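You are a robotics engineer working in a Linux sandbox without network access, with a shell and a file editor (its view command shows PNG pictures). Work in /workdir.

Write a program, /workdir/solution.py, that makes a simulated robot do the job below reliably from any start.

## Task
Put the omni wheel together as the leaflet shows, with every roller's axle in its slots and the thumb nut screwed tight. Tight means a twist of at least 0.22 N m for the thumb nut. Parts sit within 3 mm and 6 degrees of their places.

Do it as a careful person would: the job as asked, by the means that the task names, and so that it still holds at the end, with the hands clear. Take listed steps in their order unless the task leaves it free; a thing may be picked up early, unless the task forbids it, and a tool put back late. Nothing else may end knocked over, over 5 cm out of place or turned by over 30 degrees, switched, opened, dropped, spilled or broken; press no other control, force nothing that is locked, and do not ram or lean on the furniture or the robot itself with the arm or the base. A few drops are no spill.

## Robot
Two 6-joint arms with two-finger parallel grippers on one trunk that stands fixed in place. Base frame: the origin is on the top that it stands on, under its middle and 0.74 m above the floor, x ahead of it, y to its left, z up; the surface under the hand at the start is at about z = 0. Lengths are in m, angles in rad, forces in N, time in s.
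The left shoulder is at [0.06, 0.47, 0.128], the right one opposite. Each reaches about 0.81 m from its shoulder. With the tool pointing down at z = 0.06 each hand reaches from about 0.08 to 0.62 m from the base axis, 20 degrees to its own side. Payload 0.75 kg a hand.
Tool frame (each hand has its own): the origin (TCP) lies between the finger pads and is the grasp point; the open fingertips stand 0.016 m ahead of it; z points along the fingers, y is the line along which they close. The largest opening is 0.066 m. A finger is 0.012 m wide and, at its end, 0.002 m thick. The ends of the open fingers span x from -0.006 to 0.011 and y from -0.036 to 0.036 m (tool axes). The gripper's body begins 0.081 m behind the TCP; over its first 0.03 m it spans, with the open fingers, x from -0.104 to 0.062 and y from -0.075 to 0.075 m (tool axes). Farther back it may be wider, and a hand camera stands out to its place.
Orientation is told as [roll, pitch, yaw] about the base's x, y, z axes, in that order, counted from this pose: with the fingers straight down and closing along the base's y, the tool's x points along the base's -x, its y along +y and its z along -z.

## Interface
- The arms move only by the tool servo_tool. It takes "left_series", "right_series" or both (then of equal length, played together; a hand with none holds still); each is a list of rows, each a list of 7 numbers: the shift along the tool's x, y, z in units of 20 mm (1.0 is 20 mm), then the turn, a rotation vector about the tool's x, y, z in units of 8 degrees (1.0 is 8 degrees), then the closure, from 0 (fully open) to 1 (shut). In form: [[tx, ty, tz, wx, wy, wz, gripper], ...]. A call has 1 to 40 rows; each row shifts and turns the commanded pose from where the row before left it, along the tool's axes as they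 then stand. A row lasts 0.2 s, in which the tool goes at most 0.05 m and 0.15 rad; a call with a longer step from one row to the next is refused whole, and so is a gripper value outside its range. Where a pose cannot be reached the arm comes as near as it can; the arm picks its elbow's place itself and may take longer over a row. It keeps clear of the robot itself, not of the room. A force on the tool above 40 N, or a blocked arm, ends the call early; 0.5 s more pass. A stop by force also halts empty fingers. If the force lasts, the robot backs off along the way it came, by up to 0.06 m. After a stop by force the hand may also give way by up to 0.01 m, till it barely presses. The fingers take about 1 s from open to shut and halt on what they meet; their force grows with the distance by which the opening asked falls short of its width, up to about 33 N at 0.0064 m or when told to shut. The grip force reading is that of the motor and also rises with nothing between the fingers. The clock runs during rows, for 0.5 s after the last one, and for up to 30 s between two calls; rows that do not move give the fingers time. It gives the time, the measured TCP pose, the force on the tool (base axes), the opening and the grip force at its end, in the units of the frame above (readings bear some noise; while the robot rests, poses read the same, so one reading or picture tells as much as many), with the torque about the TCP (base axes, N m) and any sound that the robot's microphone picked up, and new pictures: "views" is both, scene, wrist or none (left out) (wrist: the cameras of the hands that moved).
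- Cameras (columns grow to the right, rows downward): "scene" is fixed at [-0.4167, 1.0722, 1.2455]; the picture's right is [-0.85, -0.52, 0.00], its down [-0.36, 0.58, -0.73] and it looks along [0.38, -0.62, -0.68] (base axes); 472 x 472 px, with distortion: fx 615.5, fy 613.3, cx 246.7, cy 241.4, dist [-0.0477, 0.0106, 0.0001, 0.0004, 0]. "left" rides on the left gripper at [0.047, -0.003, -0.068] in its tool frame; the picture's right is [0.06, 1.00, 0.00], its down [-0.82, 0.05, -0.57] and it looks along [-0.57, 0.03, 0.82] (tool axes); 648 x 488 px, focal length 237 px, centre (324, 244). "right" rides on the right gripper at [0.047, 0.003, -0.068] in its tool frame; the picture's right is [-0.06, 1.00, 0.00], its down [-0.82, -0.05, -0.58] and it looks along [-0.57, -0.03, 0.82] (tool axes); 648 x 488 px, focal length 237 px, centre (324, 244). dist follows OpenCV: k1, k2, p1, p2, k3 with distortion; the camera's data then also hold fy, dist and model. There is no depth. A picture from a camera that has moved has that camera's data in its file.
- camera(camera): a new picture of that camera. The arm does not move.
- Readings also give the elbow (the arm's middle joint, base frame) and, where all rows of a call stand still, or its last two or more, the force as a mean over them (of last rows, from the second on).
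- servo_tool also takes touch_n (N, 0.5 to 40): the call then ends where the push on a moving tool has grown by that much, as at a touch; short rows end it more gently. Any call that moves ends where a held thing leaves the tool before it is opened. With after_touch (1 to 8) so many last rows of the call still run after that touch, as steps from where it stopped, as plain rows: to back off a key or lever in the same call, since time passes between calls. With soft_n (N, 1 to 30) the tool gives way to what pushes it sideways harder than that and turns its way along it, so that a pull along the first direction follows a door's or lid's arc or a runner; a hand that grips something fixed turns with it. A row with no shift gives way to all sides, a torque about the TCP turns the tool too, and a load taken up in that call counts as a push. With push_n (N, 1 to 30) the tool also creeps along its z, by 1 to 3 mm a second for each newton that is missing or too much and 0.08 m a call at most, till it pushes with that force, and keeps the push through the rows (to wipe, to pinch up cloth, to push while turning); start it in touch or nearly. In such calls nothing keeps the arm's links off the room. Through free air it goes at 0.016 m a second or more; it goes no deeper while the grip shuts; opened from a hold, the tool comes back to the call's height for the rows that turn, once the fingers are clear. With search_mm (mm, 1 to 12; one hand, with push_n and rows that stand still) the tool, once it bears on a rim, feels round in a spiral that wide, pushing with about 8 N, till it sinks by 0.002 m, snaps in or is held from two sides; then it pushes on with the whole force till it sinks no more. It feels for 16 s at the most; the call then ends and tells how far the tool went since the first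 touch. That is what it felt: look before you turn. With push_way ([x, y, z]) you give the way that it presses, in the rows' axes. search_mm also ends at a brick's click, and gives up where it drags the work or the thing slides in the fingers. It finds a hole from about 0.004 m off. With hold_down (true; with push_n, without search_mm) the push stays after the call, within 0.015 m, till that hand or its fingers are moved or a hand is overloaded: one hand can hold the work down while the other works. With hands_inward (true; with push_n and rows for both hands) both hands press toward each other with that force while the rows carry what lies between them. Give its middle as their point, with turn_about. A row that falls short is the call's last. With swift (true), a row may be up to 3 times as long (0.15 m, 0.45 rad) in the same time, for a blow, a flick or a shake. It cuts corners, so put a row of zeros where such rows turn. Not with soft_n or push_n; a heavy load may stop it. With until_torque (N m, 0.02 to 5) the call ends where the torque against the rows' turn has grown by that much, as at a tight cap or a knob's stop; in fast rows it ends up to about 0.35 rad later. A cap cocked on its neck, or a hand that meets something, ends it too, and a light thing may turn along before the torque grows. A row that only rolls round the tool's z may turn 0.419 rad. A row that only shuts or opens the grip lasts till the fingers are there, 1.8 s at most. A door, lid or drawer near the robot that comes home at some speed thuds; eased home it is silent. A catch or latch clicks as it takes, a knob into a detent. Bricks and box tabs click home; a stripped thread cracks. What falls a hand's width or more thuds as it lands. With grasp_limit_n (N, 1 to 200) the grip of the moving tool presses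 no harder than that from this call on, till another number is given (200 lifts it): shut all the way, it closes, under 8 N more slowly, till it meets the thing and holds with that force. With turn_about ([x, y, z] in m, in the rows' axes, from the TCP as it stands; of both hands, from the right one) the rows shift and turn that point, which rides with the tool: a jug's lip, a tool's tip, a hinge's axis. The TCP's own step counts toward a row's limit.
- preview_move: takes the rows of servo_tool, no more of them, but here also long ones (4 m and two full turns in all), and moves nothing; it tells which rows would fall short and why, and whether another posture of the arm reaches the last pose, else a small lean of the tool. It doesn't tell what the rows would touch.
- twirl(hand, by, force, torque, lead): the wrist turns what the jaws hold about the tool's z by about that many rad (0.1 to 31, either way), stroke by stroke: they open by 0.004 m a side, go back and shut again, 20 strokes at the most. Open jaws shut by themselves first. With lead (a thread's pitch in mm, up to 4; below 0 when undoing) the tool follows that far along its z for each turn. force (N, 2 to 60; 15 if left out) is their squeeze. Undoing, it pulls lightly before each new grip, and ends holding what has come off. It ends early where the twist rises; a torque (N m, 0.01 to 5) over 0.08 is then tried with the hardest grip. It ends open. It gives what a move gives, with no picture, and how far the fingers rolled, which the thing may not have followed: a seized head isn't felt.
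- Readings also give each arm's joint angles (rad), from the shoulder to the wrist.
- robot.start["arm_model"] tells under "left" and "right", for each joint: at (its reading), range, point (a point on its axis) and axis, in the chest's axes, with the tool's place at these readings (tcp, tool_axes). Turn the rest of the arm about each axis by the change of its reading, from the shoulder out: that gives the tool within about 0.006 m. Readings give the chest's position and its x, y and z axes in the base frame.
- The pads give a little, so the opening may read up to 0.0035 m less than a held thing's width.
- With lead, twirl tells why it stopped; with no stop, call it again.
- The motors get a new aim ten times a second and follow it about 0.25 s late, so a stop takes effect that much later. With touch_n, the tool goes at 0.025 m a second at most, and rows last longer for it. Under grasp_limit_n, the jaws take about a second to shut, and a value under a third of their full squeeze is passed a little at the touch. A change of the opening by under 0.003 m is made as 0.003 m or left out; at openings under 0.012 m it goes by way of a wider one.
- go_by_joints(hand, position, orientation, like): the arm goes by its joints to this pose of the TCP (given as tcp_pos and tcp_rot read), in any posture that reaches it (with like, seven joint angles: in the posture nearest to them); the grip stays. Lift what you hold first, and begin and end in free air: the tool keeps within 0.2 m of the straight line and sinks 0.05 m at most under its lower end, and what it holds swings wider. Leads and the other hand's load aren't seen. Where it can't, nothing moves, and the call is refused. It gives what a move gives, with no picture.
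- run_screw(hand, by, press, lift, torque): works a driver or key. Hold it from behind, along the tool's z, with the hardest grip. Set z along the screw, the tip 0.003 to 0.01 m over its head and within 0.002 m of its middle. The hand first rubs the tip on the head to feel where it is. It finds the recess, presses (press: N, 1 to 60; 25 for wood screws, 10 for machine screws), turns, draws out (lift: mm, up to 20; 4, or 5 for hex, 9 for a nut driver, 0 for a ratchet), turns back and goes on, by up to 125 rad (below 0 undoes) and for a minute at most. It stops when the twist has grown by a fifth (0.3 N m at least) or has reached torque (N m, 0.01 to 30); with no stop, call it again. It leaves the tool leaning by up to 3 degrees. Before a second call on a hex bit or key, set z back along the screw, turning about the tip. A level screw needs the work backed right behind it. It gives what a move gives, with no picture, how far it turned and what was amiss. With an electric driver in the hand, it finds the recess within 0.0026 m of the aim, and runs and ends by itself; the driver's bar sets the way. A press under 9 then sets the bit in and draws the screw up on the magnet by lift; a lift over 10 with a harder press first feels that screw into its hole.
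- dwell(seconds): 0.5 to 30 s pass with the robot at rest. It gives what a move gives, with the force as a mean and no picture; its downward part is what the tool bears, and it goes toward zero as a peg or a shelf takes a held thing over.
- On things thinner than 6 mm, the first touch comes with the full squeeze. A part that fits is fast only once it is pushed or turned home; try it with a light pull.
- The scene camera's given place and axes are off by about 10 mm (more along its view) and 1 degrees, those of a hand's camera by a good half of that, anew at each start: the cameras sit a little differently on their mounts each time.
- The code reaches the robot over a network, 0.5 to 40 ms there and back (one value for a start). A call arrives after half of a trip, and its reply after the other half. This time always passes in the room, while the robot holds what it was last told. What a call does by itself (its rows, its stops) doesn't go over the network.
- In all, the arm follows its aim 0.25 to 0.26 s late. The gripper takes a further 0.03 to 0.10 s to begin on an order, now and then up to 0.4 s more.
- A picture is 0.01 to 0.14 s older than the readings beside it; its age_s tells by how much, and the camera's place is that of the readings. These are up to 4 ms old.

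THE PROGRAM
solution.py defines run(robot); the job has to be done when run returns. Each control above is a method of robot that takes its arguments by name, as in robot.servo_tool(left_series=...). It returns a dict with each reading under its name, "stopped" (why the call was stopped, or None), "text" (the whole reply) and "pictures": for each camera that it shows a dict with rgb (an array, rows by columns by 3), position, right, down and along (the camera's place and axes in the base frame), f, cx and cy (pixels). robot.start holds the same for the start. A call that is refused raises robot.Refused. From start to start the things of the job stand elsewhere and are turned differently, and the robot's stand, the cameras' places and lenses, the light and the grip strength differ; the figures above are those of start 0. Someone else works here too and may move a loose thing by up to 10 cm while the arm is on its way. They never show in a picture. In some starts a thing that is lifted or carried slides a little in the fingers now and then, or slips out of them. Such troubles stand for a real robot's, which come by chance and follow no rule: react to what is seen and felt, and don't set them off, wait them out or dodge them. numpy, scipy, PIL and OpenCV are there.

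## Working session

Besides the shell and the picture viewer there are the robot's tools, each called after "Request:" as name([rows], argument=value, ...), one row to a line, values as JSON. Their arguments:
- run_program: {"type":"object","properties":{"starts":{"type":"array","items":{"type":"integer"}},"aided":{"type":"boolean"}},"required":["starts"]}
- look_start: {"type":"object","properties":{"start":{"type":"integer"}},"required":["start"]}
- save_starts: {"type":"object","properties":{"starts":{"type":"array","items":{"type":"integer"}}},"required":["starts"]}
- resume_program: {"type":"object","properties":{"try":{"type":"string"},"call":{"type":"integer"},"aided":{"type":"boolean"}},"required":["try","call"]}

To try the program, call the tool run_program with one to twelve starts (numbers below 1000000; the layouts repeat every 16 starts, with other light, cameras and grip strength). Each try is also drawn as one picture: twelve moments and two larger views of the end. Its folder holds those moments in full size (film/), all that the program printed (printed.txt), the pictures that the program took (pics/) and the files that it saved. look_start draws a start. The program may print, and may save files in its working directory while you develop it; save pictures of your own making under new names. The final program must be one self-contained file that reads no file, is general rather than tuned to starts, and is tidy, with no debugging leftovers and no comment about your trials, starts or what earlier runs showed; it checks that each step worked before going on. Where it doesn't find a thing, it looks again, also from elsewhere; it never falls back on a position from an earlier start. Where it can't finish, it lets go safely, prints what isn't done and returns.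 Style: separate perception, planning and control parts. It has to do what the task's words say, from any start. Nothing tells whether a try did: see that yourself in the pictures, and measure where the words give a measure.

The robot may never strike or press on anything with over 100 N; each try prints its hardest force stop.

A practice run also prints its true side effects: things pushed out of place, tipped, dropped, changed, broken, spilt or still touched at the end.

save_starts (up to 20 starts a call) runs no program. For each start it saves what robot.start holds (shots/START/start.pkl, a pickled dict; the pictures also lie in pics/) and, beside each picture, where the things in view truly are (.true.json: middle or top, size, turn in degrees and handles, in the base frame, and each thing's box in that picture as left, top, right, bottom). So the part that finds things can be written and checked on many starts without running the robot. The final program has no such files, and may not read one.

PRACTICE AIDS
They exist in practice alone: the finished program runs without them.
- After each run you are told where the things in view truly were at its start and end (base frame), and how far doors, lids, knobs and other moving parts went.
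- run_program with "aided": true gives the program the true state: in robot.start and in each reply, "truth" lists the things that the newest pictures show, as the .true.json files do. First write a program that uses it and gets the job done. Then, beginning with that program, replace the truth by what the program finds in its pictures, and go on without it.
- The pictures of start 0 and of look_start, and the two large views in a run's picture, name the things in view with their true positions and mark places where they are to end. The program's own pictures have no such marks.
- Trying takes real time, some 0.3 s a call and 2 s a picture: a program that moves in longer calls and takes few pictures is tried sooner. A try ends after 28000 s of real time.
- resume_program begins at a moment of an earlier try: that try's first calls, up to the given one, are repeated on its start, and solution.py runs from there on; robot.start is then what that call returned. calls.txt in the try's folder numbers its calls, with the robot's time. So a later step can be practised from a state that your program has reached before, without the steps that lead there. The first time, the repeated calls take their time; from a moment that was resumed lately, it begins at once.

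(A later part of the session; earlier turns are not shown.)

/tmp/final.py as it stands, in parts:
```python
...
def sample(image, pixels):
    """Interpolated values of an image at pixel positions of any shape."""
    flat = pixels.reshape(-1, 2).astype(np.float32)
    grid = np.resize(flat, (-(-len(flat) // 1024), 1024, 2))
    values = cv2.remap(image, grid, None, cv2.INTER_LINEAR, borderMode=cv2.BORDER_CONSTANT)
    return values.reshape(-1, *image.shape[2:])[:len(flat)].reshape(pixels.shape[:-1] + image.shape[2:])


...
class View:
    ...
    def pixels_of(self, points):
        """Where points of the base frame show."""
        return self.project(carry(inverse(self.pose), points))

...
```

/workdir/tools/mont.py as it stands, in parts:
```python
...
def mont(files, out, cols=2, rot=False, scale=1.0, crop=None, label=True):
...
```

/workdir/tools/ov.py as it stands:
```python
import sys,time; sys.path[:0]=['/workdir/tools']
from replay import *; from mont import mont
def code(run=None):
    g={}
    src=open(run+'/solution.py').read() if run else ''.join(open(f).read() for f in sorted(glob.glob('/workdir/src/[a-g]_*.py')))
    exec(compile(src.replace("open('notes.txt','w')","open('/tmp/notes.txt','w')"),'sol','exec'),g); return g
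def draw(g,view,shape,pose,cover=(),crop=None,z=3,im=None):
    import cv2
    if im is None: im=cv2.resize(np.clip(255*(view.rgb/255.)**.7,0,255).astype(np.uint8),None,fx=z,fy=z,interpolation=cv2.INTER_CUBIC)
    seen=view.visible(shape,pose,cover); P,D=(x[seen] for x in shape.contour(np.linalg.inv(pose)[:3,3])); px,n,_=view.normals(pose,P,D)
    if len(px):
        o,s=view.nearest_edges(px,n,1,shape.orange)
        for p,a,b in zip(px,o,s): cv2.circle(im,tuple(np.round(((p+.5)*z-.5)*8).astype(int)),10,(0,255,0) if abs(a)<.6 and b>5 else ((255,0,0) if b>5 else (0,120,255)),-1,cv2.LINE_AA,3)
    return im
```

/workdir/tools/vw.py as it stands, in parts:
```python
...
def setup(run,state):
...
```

```bash
cd /workdir/runs; awk '$1>=345' 032_start211/notes.txt | grep -vE "s (roller  |star |nut  0\.[0-5]|fallen nut 0\.[0-5]|survey)" | grep -vE "^[0-9]+ [0-9]+s +$|^ " | cut -c1-150 | head -150
```

```text
345 675s load black 0.91/268
345 675s slid [0. 0. 0.]deg [-0. -0.  0.]
346 678s plate0 40.30 [ 0.3 -0.  -0.2]deg [-1.   1.6 39. ]
348 680s plate 40.30 [0.3 0.2 0.1]deg [ 0.1  0.4 39.9]
349 683s plate0 20.00 [0.5 0.1 0.1]deg [-1.   1.1 16.7]
350 684s plate 20.00 [ 0.4  0.2 -0.1]deg [-0.3  0.7 17.1]
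351 687s plate entry0 [ 0.2 -0.   0.1]deg [ 0.9  1.2 10.6]
356 691s plate entry [0.1 0.2 0.2]deg [-0.2  0.9 11.1]
357 694s plate down [-0.1  0.2  0.1]deg [0.3 0.  3. ]
359 697s load black 0.75/222
359 697s slid [ 0.1  0.4 -0. ]deg [-0.1  0.   0.2]
359 697s plate end [ 0.  -0.  -0.1]deg [0.  0.1 0.4]
363 705s next nut right 2.02 True
365 711s nut  0.75/76
370 718s pick nut [-0.1  0.1 -0. ]deg [ 0.3  0.7 -0.2]
374 726s SETBACK the right arm was stopped: stopped in row 10 (right hand): the held thing left the tool; the commanded pose is now the measured one
394 774s nut  0.78/83
394 774s nut  0.79/85
394 774s nut  0.77/84
394 774s nut  0.72/78
394 774s fallen parts {}
394 774s next nut right 0.68 False
396 783s nut  0.78/79
400 789s pick nut [ 0.1  0.1 -0.1]deg [-0.3  0.7 -0.6]
404 800s load nut 0.68/51
412 812s nut  0.69/70
412 812s next nut left 0.54 True
415 826s nut  0.75/76
417 831s pick nut [0.4 0.3 0.1]deg [0.1 0.6 0.8]
422 847s load nut 0.75/56
422 847s slid [-0.1 -0.6  1.1]deg [-0.5  0.2  0.3]
422 847s nut in hand [-1.5  0.1 19.4] 0.41
429 855s over [-0.3 -0.4 15. ]
430 856s down [0.1 1.1 9.5]
431 862s stroke [ 0.1 -0.4 -3.6] F [ 4.5 -8.4  9. ] T [0.02, 0.1, 0.11] roll -2.36 w 0.03 None 
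435 865s started nut  0.56/56
435 865s gap -3.87 24.30 -2.83 []
435 865s brace [  2.1 256.   -2.4]
440 873s friction 0.03
442 879s at nut [-0.  -0.1 -0. ]deg [-0.5  0.1  0.2]
448 898s brace at [0.  0.8 1.6]
449 901s braced [1.8 6.8 1.2] F [ 0.1  1.  15.8] T [0.01, -0.16, -0.25] roll -1.72 w 0.00 None 
452 904s started nut  0.75/75
452 904s gap -3.64 -6.14 -2.87 []
454 907s at nut [-0.1  0.2  0.2]deg [0.6 0.5 0. ]
457 911s twist 5.00 0.01 32.00 [] 
458 912s twist 17.00 0.02 32.00 [] 
459 914s twist 29.00 0.05 32.00 [] 
460 916s twist 41.00 0.04 32.00 [] 
461 918s twist 53.00 -0.01 32.00 [] 
462 919s twist 65.00 0.05 32.00 [] 
463 921s twist 77.00 0.01 32.00 [] 
464 923s twist 89.00 -0.02 32.00 [] 
467 926s started nut  0.25/25
473 943s SETBACK the nut is not on the stud
511 1037s fallen nut 0.62/51
511 1037s fallen nut 0.80/86
511 1037s fallen nut 0.81/86
511 1037s fallen nut 0.80/86
511 1037s fallen nut 0.79/86
511 1037s fallen nut 0.74/79
511 1037s fallen nut 0.80/87
511 1037s fallen nut 0.81/84
511 1037s fallen nut 0.79/85
511 1037s fallen nut 0.80/87
511 1037s fallen nut 0.75/80
511 1037s fallen nut 0.75/80
511 1037s fallen nut 0.81/86
511 1037s fallen nut 0.80/86
511 1037s fallen nut 0.80/87
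511 1037s fallen nut 0.75/80
511 1037s fallen parts {'nut': array([[  1. ,   0.1,  -0. , 273.6],
513 1058s SETBACK the nut is not where it was
551 1156s fallen nut 0.60/49
551 1156s fallen nut 0.79/84
551 1156s fallen nut 0.78/83
551 1156s fallen nut 0.81/88
551 1156s fallen nut 0.73/78
551 1156s fallen nut 0.82/89
551 1156s fallen nut 0.80/86
551 1156s fallen nut 0.79/84
551 1156s fallen nut 0.82/89
551 1156s fallen nut 0.75/80
551 1156s fallen nut 0.76/81
551 1156s fallen nut 0.80/86
551 1156s fallen nut 0.81/88
551 1156s fallen nut 0.76/81
551 1156s fallen parts {'nut': array([[  0.9,  -0.4,  -0. , 273.6],
553 1177s SETBACK the nut is not where it was
591 1276s fallen nut 0.63/52
591 1276s fallen nut 0.79/85
591 1276s fallen nut 0.81/86
591 1276s fallen nut 0.79/85
591 1276s fallen nut 0.80/87
591 1276s fallen nut 0.76/81
591 1276s fallen nut 0.80/87
591 1276s fallen nut 0.81/85
591 1276s fallen nut 0.79/85
591 1276s fallen nut 0.80/87
591 1276s fallen nut 0.77/82
591 1276s fallen nut 0.77/82
591 1276s fallen nut 0.81/87
591 1276s fallen nut 0.79/85
591 1276s fallen nut 0.81/88
591 1276s fallen nut 0.77/82
591 1276s fallen parts {'nut': array([[  1. ,   0.1,  -0. , 273.8],
593 1296s fallen nut 0.68/69
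593 1296s rescue nut right 1.07 [273.3  29.7  67.4] 0.80
595 1300s fallen nut 0.68/69
599 1306s pick nut [-0.  -0.1  0.1]deg [-0.7 -0.5  0.8]
603 1316s load nut 0.67/51
611 1328s nut  0.74/75
631 1376s nut  0.84/74
631 1376s nut  0.89/78
631 1376s nut  0.85/85
631 1376s nut  0.79/86
631 1376s fallen parts {}
631 1376s next nut right 2.40 True
633 1389s nut  0.74/75
634 1392s pick nut [-0.1 -0.  -0.3]deg [ 0.8 -0.3  0.6]
638 1402s load nut 0.69/53
638 1402s slid [ 1.  -5.5  2. ]deg [ 1.2 -0.2 -2.4]
638 1402s nut in hand [-0.7  0.1 22.3] 5.55
646 1411s over [-0.  -0.1 14.2]
647 1412s down [-0.2  0.3 10.1]
648 1418s stroke [ 1.2 -1.8 -4.6] F [ 6.1 12.7  9.5] T [-0.01, 0.06, 0.11] roll 2.35 w 0.03 None 
652 1422s started nut  0.58/59
652 1422s gap -3.53 11.28 -2.64 []
652 1422s brace [  2.  176.    0.5]
657 1430s friction 0.04
663 1438s at nut [-0.  -0.2 -0.3]deg [-0.2  0.1  0.7]
668 1454s brace at [1.2 1.3 2.6]
669 1458s braced [ 2.2 -4.   1.2] F [-1.5  7.4 17.6] T [-0.02, 0.22, -0.17] roll -0.15 w 0.00 None 
672 1461s started nut  0.43/43
677 1476s SETBACK the nut is not on the stud
715 1570s fallen nut 0.79/84
715 1570s fallen nut 0.80/86
715 1570s fallen nut 0.78/83
715 1570s fallen nut 0.77/82
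715 1570s fallen nut 0.78/85
715 1570s fallen nut 0.76/81
715 1570s fallen nut 0.78/83
715 1570s fallen nut 0.77/82
715 1570s fallen nut 0.80/87
715 1570s fallen nut 0.80/86
715 1570s fallen nut 0.81/87
715 1570s fallen nut 0.78/83
715 1570s fallen nut 0.77/82
715 1570s fallen nut 0.79/86
715 1570s fallen parts {'nut': array([[  1. ,  -0.1,  -0. , 273.7],
```

View /workdir/runs/032_start211/film.png

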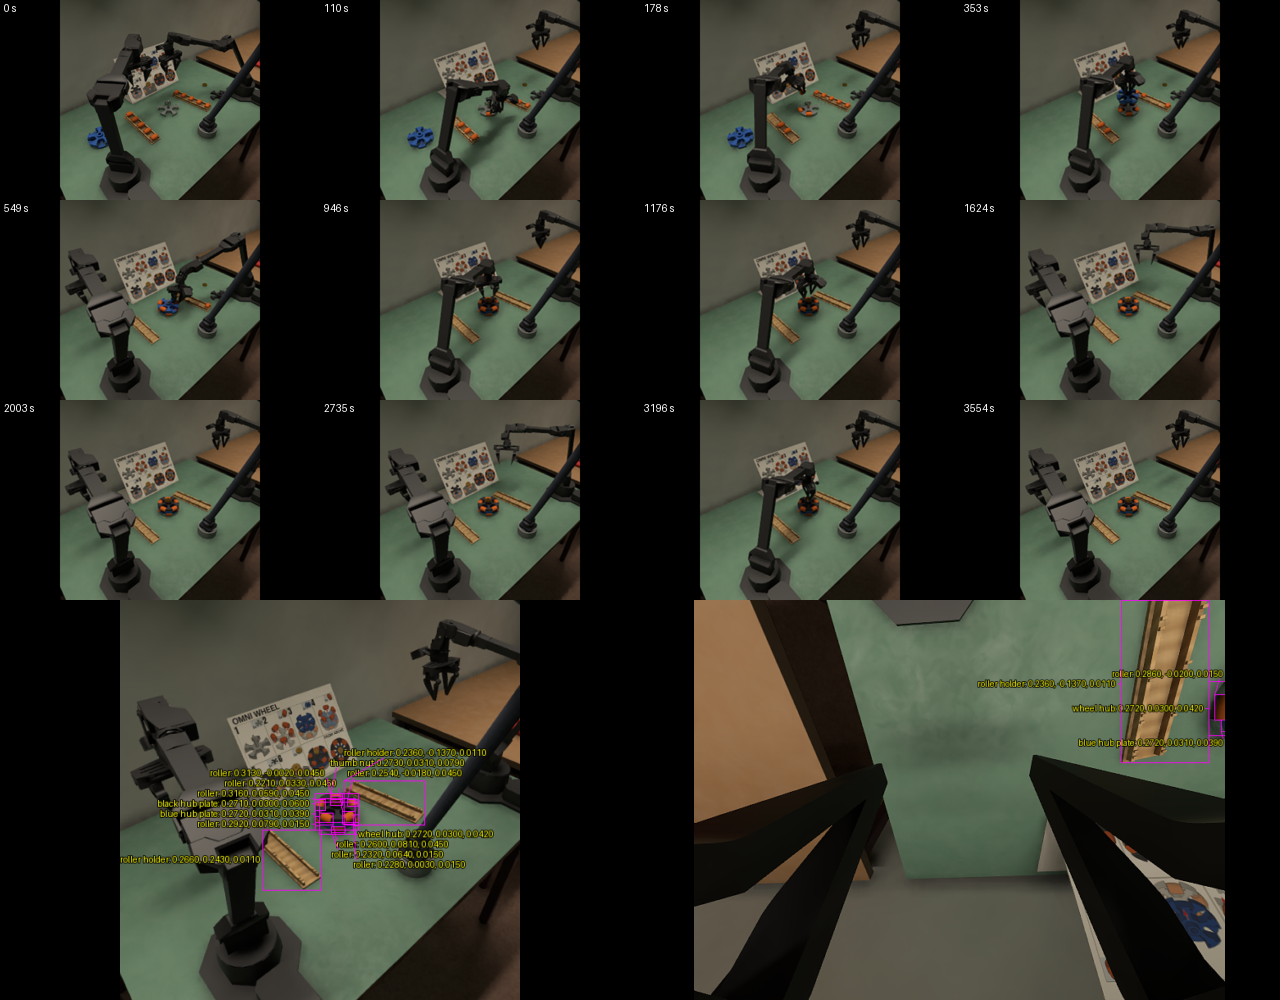

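```bash
cd /workdir/tools; cat > /tmp/t3.py <<'EOF'
import sys; sys.path.insert(0,'/workdir/tools')
from vw import *
import cv2
w,eyes,views=setup('032_start211',400); ims=[]
def crop(v,c,r=55,z=4):
    x,y=int(c[0]),int(c[1]); im=np.pad(v.rgb,((r,r),(r,r),(0,0)))[y:y+2*r,x:x+2*r]
    return cv2.resize(np.clip(255*(im/255.)**.6,0,255).astype(np.uint8),None,fx=z,fy=z,interpolation=cv2.INTER_CUBIC)
for c in (365,396,412,415,422,435):
    v=views(c,c)[0]; ims.append(crop(v,(324,230 if c not in(422,435) else 260)))
for v in views(375,394):
    p=v.pixels_of(w.nut[None,:3,3])[0]
    if sample(v.clear,p)>.5: ims.append(crop(v,p,22,10))
mont(ims[:12],'/workdir/view/a.png',3)
EOF
python3 /tmp/t3.py
```

```text
(no output)
```

View /workdir/view/a.png

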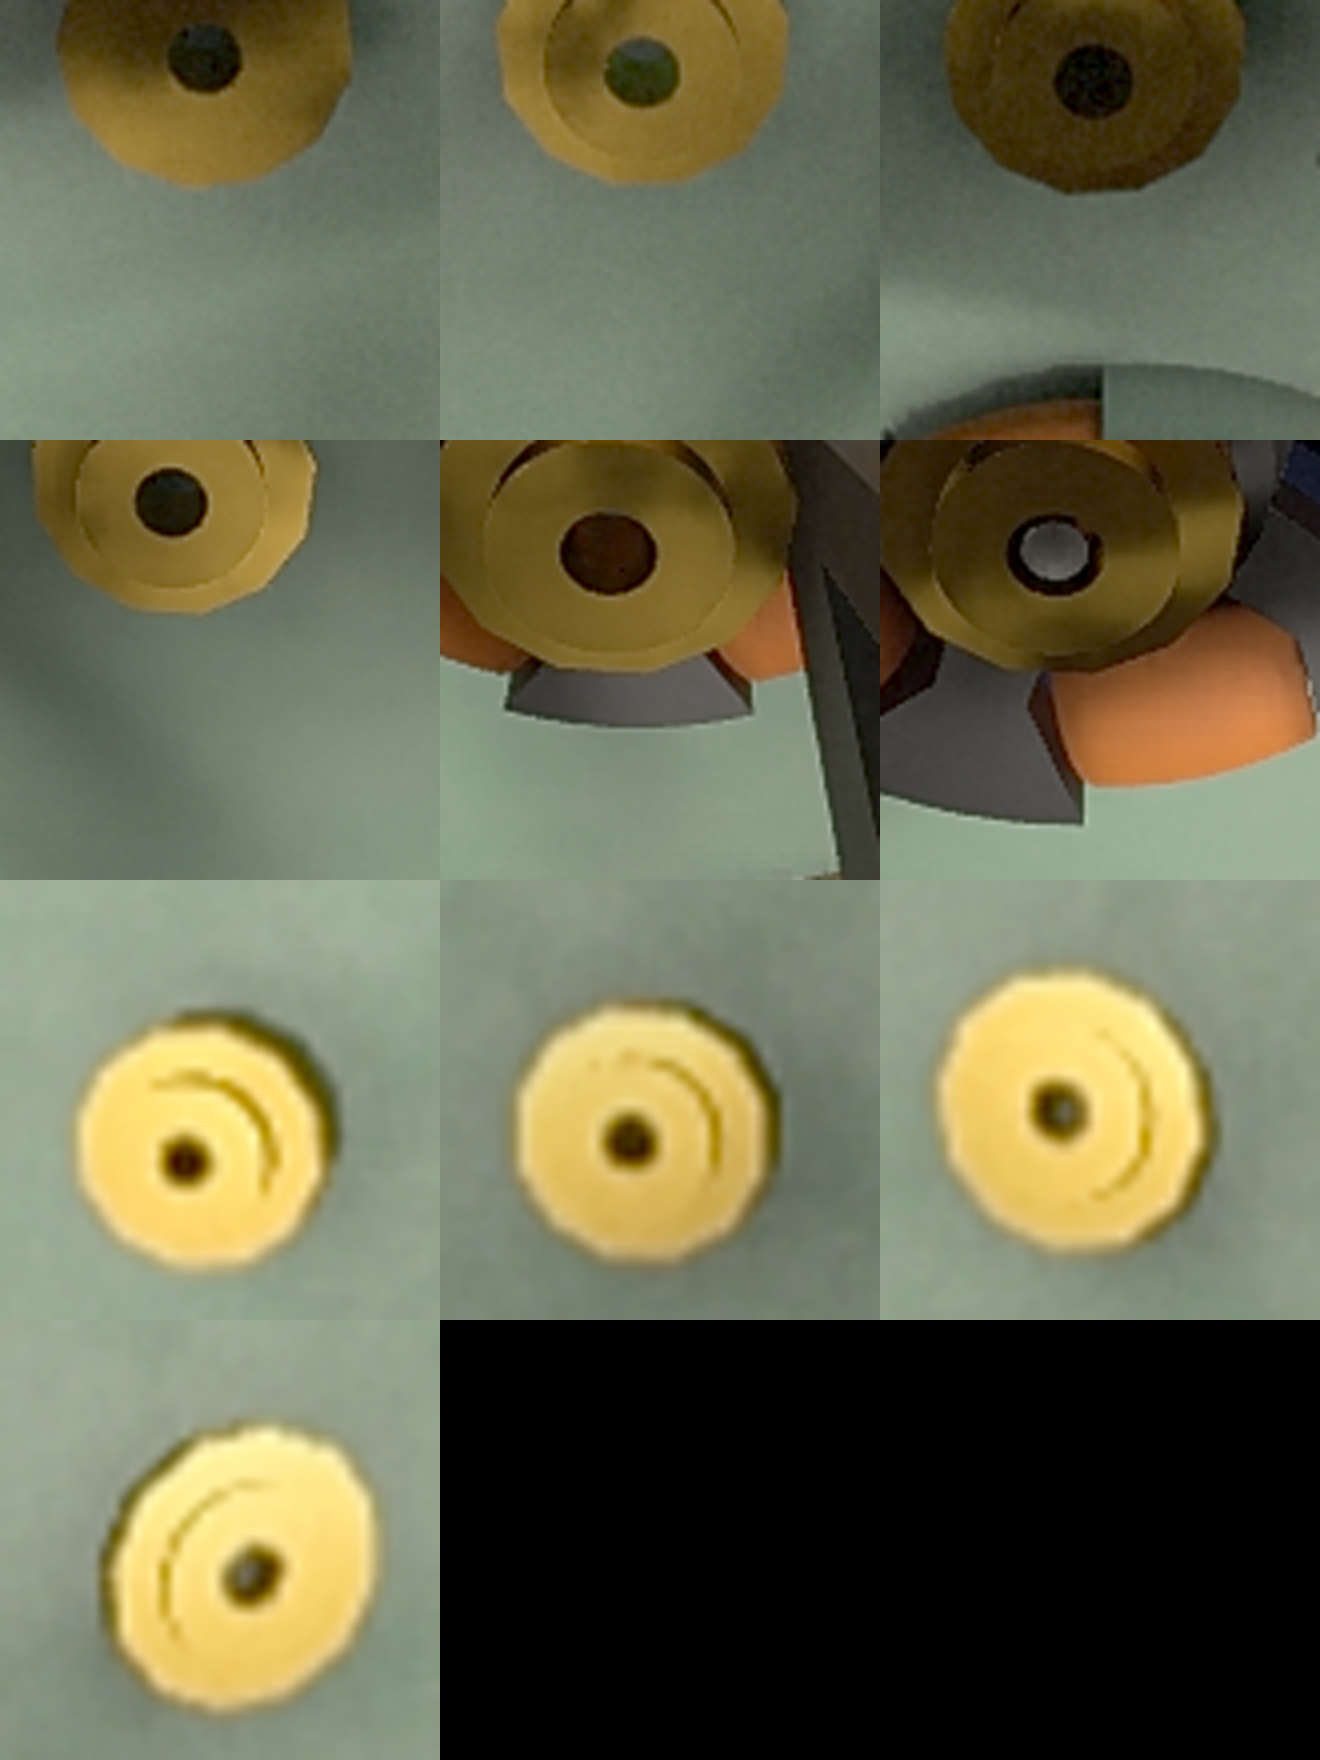

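```bash
cd /workdir; ls src tools; wc -l src/*; cat src/a_geometry.py src/b_parts.py
```

```text
src:
a_geometry.py
b_parts.py
c_perception.py
d_world.py
e_planning.py
f_control.py
g_task.py

tools:
at.py
ba.py
base.py
base2.py
build.sh
c2.py
calib_test.py
dev.py
dry.py
e_tmp.py
errs.py
final.py
fit_finger.py
fit_hub.py
fit_rest.py
fit_roller.py
fric.py
fric2.py
fric3.py
h_cal.py
h_load.py
harvest.py
kin.py
m_cal.py
m_cal2.py
mkstate.py
mont.py
o.py
o2.py
ov.py
p_drop.py
p_main.py
p_nut.py
p_stud.py
p_x.py
plot.py
probe_core.py
probe_fric.py
probe_stair.py
probe_survey.py
replay.py
sub.py
t_brace.py
t_cover.py
t_detect.py
t_fallen.py
t_first.py
t_load.py
t_plan.py
t_plan2.py
t_prop.py
t_refit.py
t_roller.py
t_show.py
t_survey.py
t_tint.py
trk.py
vw.py
   152 src/a_geometry.py
   203 src/b_parts.py
   375 src/c_perception.py
   438 src/d_world.py
   339 src/e_planning.py
   148 src/f_control.py
   647 src/g_task.py
  2302 total
"""Assembles the omni wheel: hub, five rollers, blue plate, five rollers, black plate, thumb nut.

Lengths are in millimetres and angles in radians, except where the robot is called.
A pose is a 4x4 matrix; a twist is a rotation vector followed by a shift, in the pose's own axes.
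"""
from dataclasses import dataclass
from functools import cached_property, partial
from itertools import product

import cv2
import numpy as np
from scipy.optimize import linear_sum_assignment
from scipy.spatial import ConvexHull
from scipy.spatial.transform import Rotation

cv2.setNumThreads(1)
DEG = np.pi / 180
UP = np.array([0.0, 0.0, 1.0])
SIDES = ("left", "right")


class Setback(Exception):
    """A step did not work; it may be tried again."""


# ======================================================================================
# Geometry
# ======================================================================================

def turn(axis, angle):
    """Poses that turn about coordinate axis 0, 1 or 2; the angle may be an array."""
    angle = np.asarray(angle, float)
    out = np.tile(np.eye(4), angle.shape + (1, 1))
    i, j = (axis + 1) % 3, (axis + 2) % 3
    out[..., i, i] = out[..., j, j] = np.cos(angle)
    out[..., j, i] = np.sin(angle)
    out[..., i, j] = -np.sin(angle)
    return out


def shift(x=0.0, y=0.0, z=0.0):
    out = np.eye(4)
    out[:3, 3] = x, y, z
    return out


def pose_of(axes, place):
    out = shift(*place)
    out[:3, :3] = axes
    return out


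def inverse(pose):
    return np.linalg.inv(pose)


def carry(pose, points):
    """Points (n x 3) taken through one pose or a stack of poses."""
    return np.asarray(points, float) @ np.swapaxes(pose[..., :3, :3], -1, -2) + pose[..., None, :3, 3]


def twisted(twist):
    return pose_of(Rotation.from_rotvec(twist[:3]).as_matrix(), twist[3:])


def twist_between(start, end):
    step = inverse(start) @ end
    return np.concatenate([Rotation.from_matrix(step[..., :3, :3]).as_rotvec(), step[..., :3, 3]], -1)


def unit(vectors):
    return vectors / (np.linalg.norm(vectors, axis=-1, keepdims=True) + 1e-12)


def wrap(angle, period=2 * np.pi):
    return (angle + period / 2) % period - period / 2


def heading(vector):
    return np.arctan2(vector[1], vector[0])


def apart(a, b):
    """Level distance between two poses."""
    return float(np.linalg.norm(a[:2, 3] - b[:2, 3]))


def slant(pose):
    """Angle between a pose's z axis and the vertical."""
    return float(np.arccos(np.clip(pose[2, 2], -1, 1)))


# ======================================================================================
# Arm kinematics; joints are waist, shoulder, elbow, forearm roll, wrist pitch, wrist roll
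# ======================================================================================

UPPER_ARM = (59.55, 0.0, 300.0)
FOREARM = 300.0
HAND = 199.7
JOINT_LOW = np.array([-2.9, -1.7, 0.5, -2.9, 0.35, -2.85])
JOINT_HIGH = np.array([2.9, 1.17, 3.0, 2.9, 2.12, 2.85])
TOOL_ON_WRIST = shift(HAND) @ turn(1, np.pi / 2)
TOOL_DOWN = turn(1, np.pi)


def link_poses(shoulder, joints):
    """Poses of elbow, wrist and tool."""
    q = np.moveaxis(np.asarray(joints, float), -1, 0)
    elbow = shift(*shoulder) @ turn(2, q[0]) @ turn(1, q[1]) @ shift(*UPPER_ARM) @ turn(1, q[2] - np.pi / 2)
    wrist = elbow @ shift(FOREARM)
    return elbow, wrist, wrist @ turn(0, q[3]) @ turn(1, q[4]) @ turn(0, q[5]) @ TOOL_ON_WRIST


def tool_pose(shoulder, joints):
    return link_poses(shoulder, joints)[2]


def joints_for(shoulder, tool):
    """Elbow-up joint angles for one tool pose or a stack; NaN where it is out of reach."""
    wrist = tool @ inverse(TOOL_ON_WRIST)
    x, y, z = np.moveaxis(wrist[..., :3, 3] - shoulder, -1, 0)
    span, upper = np.sqrt(x * x + y * y + z * z), np.linalg.norm(UPPER_ARM)
    with np.errstate(invalid="ignore"):
        at_shoulder = np.arccos((upper ** 2 + span ** 2 - FOREARM ** 2) / (2 * upper * span))
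        at_wrist = np.arccos((FOREARM ** 2 + span ** 2 - upper ** 2) / (2 * FOREARM * span))
    waist, rise = np.arctan2(y, x), np.arcsin(z / span)
    lift = np.arctan2(UPPER_ARM[2], UPPER_ARM[0]) - rise - at_shoulder
    dip = at_wrist - rise
    rest = turn(1, -dip) @ turn(2, -waist) @ wrist
    return np.stack([waist, lift, dip - lift + np.pi / 2,
                     np.arctan2(rest[..., 1, 0], -rest[..., 2, 0]),
                     np.arccos(np.clip(rest[..., 0, 0], -1, 1)),
                     np.arctan2(rest[..., 0, 1], rest[..., 0, 2])], -1)


def joint_slack(joints):
    """Least distance of any joint from its limits; negative beyond them or out of reach."""
    return np.nan_to_num(np.minimum(joints - JOINT_LOW, JOINT_HIGH - joints).min(-1), nan=-1.0)


def gravity_load(joints):
    """The torques (N m) with which the arm's own weight pulls on its joints."""
    q = np.moveaxis(np.asarray(joints, float), -1, 0)
    dip = q[1] + q[2] - np.pi / 2
    wrist = 0.9 * (np.cos(dip) * np.cos(q[4]) * np.cos(q[3]) - np.sin(dip) * np.sin(q[4]))
    roll = 0.9 * -np.cos(dip) * np.sin(q[4]) * np.sin(q[3])
    hand = 0.9 * (np.cos(dip) * np.cos(q[4]) - np.sin(dip) * np.sin(q[4]) * np.cos(q[3]))
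    elbow = hand + 4.0 * np.cos(dip)
    lift = elbow + 6.4 * np.sin(q[1] + np.arctan2(UPPER_ARM[0], UPPER_ARM[2]))
    return np.stack([0 * lift, lift, elbow, roll, wrist, 0 * lift], -1)


# ======================================================================================
# Models of the parts; each has its own axis as z, and a star has a pocket on its x axis
# ======================================================================================

STEP = 72 * DEG                    # from one pocket to the next
RIM, CORE = 64.0, 25.0
SPOKE_HALF, POCKET_HALF = 6.4, 18.6
SLOT_RADIUS, SLOT_HALF, SLOT_END, SLOT_DEPTH = 52.0, 2.83, 25.1, 5.4
BARREL, BARREL_END, BARREL_HALF, FILLET = 14.0, 11.55, 18.0, 1.95
AXLE, AXLE_HALF = 2.4, 24.5
HUB_TOP, POST_RADIUS, POST_TOP, STUD_TOP = 18.25, 7.95, 71.15, 84.1
BLUE_STEP, BLUE_TOP, BLUE_BOSS = 11.2, 29.55, 40.65
BLACK_TOP, BLACK_BOSS = 11.3, 23.4
BORE = 8.2
NUT_RADIUS, NUT_COLLAR, NUT_TOP = 17.0, 4.0, 14.0
PITCH, THREAD_START = 1.25, 7.5    # of the stud, and how far above its place the nut takes the thread
LEAFLET_HALF, LEAFLET_DEPTH, LEAFLET_HEIGHT = 210.0, 193.0, 265.0
HOLDER_BOARD, HOLDER_SEAT = 4.0, 21.0        # heights of a holder's floor and of a roller's axis in it
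SLOTTED_TOP = {"hub": HUB_TOP, "blue": BLUE_TOP}
HEIGHT = {"hub": HUB_TOP, "blue": BLUE_BOSS, "black": BLACK_BOSS, "nut": NUT_TOP}
ON_HUB = {"hub": np.eye(4), "blue": shift(z=HUB_TOP) @ turn(2, STEP / 2),
          "black": shift(z=HUB_TOP + BLUE_TOP) @ turn(2, STEP / 2), "nut": shift(z=POST_TOP)}
LYING = turn(1, np.pi / 2)         # from a roller's site, whose x is along the axle and whose z is up


def seat(name, pocket):
    """A roller's site in a slotted star's own axes; its y points to the post."""
    return turn(2, pocket * STEP) @ shift(SLOT_RADIUS, 0, SLOTTED_TOP[name] - SLOT_DEPTH + AXLE) @ turn(2, np.pi / 2)


def site_of(roller):
    axle = roller[:3, 2]
    across = unit(np.cross(UP, axle))
    return pose_of(np.c_[axle, across, np.cross(axle, across)], roller[:3, 3])


def stroke(start, end, count):
    """Points and directions along a straight edge, short of its corners."""
    start, end = np.array(start, float), np.array(end, float)
    margin = min(0.25, 0.8 / np.linalg.norm(end - start))
    share = margin + (1 - 2 * margin) * (np.arange(count) + 0.5) / count
    return np.c_[start + np.outer(share, end - start), np.tile(unit(end - start), (count, 1))]


def ring(radius, z, count, start=0.0, end=2 * np.pi):
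    """Points and directions along a level arc."""
    a = start + (end - start) * (np.arange(count) + 0.5) / count
    return np.c_[radius * np.cos(a), radius * np.sin(a), np.full(count, z), -np.sin(a), np.cos(a), 0 * a]


def prism(outline, low, high):
    return np.array([[x, y, z] for x, y in outline for z in (low, high)], float)


def polygon(radius, corners):
    a = np.arange(corners) * 2 * np.pi / corners
    return radius * np.c_[np.cos(a), np.sin(a)]


class Shape:
    """A rigid part: sharp edges, round flanks (rows of z, radius, slope) and convex blocks."""

    orange = False

    def __init__(self, edges, blocks, flanks=()):
        self.edges = np.vstack(edges)
        self.flanks = np.vstack([np.empty((0, 3)), *flanks])
        faces = [np.unique(ConvexHull(block).equations.round(5), axis=0) for block in blocks]
        self.faces = np.vstack(faces)
        self.first_face = np.cumsum([0] + [len(f) for f in faces[:-1]])

    def contour(self, eye):
        """Edge points and directions, with the outlines of the round flanks as seen from the eye."""
        z, radius, slope = self.flanks.T
        swing = np.arccos(np.clip((radius + slope * (eye[2] - z)) / max(np.hypot(*eye[:2]), 1e-6), -1, 1))
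        rows = [self.edges]
        for a in (heading(eye) + swing, heading(eye) - swing):
            c, s = np.cos(a), np.sin(a)
            rows.append(np.c_[radius * c, radius * s, z, slope * c, slope * s, np.ones_like(z)])
        rows = np.vstack(rows)
        return rows[:, :3], rows[:, 3:]

    def hides(self, points, eye, grow):
        """Which points lie behind the part, grown by a margin, as seen from the eye."""
        here = points @ self.faces[:, :3].T + self.faces[:, 3] - grow
        there = self.faces[:, :3] @ eye + self.faces[:, 3] - grow
        with np.errstate(divide="ignore", invalid="ignore"):
            crossing = here / (here - there)
        enter = np.where(here > 0, np.where(there > 0, np.inf, crossing), 0.0)
        leave = np.where((here <= 0) & (there > 0), crossing, 1.0)
        return (np.maximum.reduceat(enter, self.first_face, 1)
                < np.minimum.reduceat(leave, self.first_face, 1)).any(1)


def flank(radius, low, high, count):
    return np.c_[np.linspace(low, high, count), np.full(count, radius), np.zeros(count)]


def star(low, high, slotted, twist=0.0):
    """Edges and blocks of a five-spoked star."""
    along = np.array([np.cos(STEP / 2), np.sin(STEP / 2)])
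    across = np.array([along[1], -along[0]]) * SPOKE_HALF
    root = along * np.sqrt(CORE ** 2 - SPOKE_HALF ** 2) + across
    neck = along * (POCKET_HALF - across[1]) / along[1] + across
    tip = np.array([np.sqrt(RIM ** 2 - POCKET_HALF ** 2), POCKET_HALF])
    half = [stroke([*tip, low], [*tip, high], 3)]
    for z in (low, high):
        half += [ring(CORE, z, 2, 0, heading(root)), stroke([*root, z], [*neck, z], 5),
                 ring(RIM, z, 7, heading(tip) + 0.01, STEP / 2)]
        if slotted and z == high:
            inner, outer = SLOT_RADIUS - SLOT_HALF, SLOT_RADIUS + SLOT_HALF
            path = [neck, (inner, POCKET_HALF), (inner, SLOT_END), (outer, SLOT_END), (outer, POCKET_HALF), tip]
            half += [stroke([*a, z], [*b, z], n) for a, b, n in zip(path, path[1:], (5, 2, 2, 2, 3))]
        else:
            half.append(stroke([*neck, z], [*tip, z], 8))
    half = np.vstack(half)
    sector = np.vstack([half, half * [1, -1, 1, 1, -1, 1]])
    side = np.array([neck, tip, ring(RIM, 0, 1, heading(tip), STEP / 2)[0, :2], along * RIM])
    head = np.vstack([side, 2 * np.outer(side @ along, along) - side])
    stem = [across, -across, neck, neck - 2 * across]
    edges, blocks = [], [prism(polygon(CORE, 15), low, high)]
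    for k in range(5):
        spin = turn(2, twist + k * STEP)
        edges.append(np.c_[carry(spin, sector[:, :3]), carry(spin, sector[:, 3:])])
        blocks += [carry(spin, prism(outline, low, high)) for outline in (head, stem)]
    return edges, blocks


def hub_shape():
    edges, blocks = star(0, HUB_TOP, True)
    edges += [ring(POST_RADIUS, HUB_TOP, 14), ring(5.46, POST_TOP, 10), ring(3.0, STUD_TOP, 8)]
    blocks += [prism(polygon(POST_RADIUS, 12), HUB_TOP, 67.8), prism(polygon(3.9, 8), 67.8, 82.5)]
    return Shape(edges, blocks, [flank(POST_RADIUS, HUB_TOP + 3, 65, 14), flank(3.9, 73, 81, 4)])


def bossed(edges, blocks, radius, low, high):
    edges = edges + [ring(radius, low, 24), ring(radius, high, 28), ring(BORE, high, 16)]
    return Shape(edges, blocks + [prism(polygon(radius, 18), low, high)], [flank(radius, low + 2, high - 2, 3)])


def blue_shape():
    lower, upper = star(0, BLUE_STEP, False, STEP / 2), star(BLUE_STEP, BLUE_TOP, True)
    return bossed(lower[0] + upper[0], lower[1] + upper[1], 15.0, BLUE_TOP, BLUE_BOSS)


class RollerShape(Shape):
    """An orange barrel with rounded rims on an axle; only the barrel's outline is looked for."""

    orange = True

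    def __init__(self):
        bulge = (BARREL - BARREL_END) / BARREL_HALF ** 2
        z = np.linspace(-1, 1, 28) * (BARREL_HALF - FILLET)
        flanks = [np.c_[z, BARREL - bulge * z ** 2, -2 * bulge * z]]
        barrel = np.vstack([prism(polygon(BARREL - bulge * h ** 2 - 0.5 * (h > 15), 14), -h, h)
                            for h in (BARREL_HALF - 0.4, 10.0, 3.0)])
        super().__init__([np.empty((0, 6))], [barrel, prism(polygon(AXLE, 6), -AXLE_HALF, AXLE_HALF)], flanks)
        self.rims = np.vstack([ring(BARREL_END - 0.75 * FILLET, end * (BARREL_HALF - FILLET), 36) for end in (-1, 1)])

    def contour(self, eye):
        points, directions = super().contour(eye)
        centres, tangents = self.rims[:, :3], self.rims[:, 3:]
        normals = unit(np.cross(tangents, centres - eye))
        normals *= np.sign(normals[:, 2:] * centres[:, 2:])
        outline = ((normals * unit(centres * [1, 1, 0])).sum(1) > -0.1) & (np.abs(normals[:, 2]) > 0.3)
        return np.vstack([points, centres + FILLET * normals]), np.vstack([directions, tangents * outline[:, None]])


def nut_shape():
    corners = polygon(NUT_RADIUS, 12)
    edges = [stroke([*corners[k - 1], z], [*corners[k], z], 4) for k in range(12) for z in (NUT_COLLAR, NUT_TOP)]
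    edges += [stroke([*c, NUT_COLLAR], [*c, NUT_TOP], 3) for c in corners] + [ring(4.2, NUT_TOP, 14)]
    return Shape(edges, [prism(corners, NUT_COLLAR, NUT_TOP)])


def leaflet_shape():
    """The leaflet stands like a tent; its origin is the middle of its front foot and x points behind it."""
    left, right = ([(0, y, 0), (LEAFLET_DEPTH / 2, y, LEAFLET_HEIGHT), (LEAFLET_DEPTH, y, 0)]
                   for y in (LEAFLET_HALF, -LEAFLET_HALF))
    edges = [stroke(left[0], right[0], 60), stroke(*left[:2], 30), stroke(*right[:2], 30)]
    return Shape(edges, [np.array(left + right)])


SHAPES = {"leaflet": leaflet_shape(), "hub": hub_shape(), "blue": blue_shape(),
          "black": bossed(*star(0, BLACK_TOP, False), 21.0, BLACK_TOP, BLACK_BOSS),
          "roller": RollerShape(), "nut": nut_shape()}

# One finger in the tool's axes, with y counted outward from the inner face of its tip.
FINGER_TIP = 16.0
FINGER_EDGES = np.vstack([stroke((-2.5, 0, 16), (-24.3, 6.05, -45), 30), stroke((7.6, 0, 16), (-2.5, 0, 16), 6),
                          stroke((7.6, 1.43, 16), (15.7, 19.8, -25), 30)])
FINGER_BLOCKS = (
    np.array([[-2.5, 0, 16], [7.6, 0, 16], [7.6, 1.4, 16], [-2.5, 1.4, 16],
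              [-17.2, 4.1, -25], [15.7, 4.1, -25], [15.7, 19.8, -25], [-17.2, 19.8, -25]]),
    np.array([[-17.2, 4.1, -25], [15.7, 4.1, -25], [15.7, 19.8, -25], [-17.2, 19.8, -25],
              [24, 28, -36], [24, 5, -36], [26, 36, -55], [-32, 36, -66], [-32, 8, -66], [26, 8, -55]]))


def on_both_fingers(points, opening):
    moved = np.asarray(points, float) + [0, opening / 2, 0]
    return moved, moved * [1, -1, 1]
```

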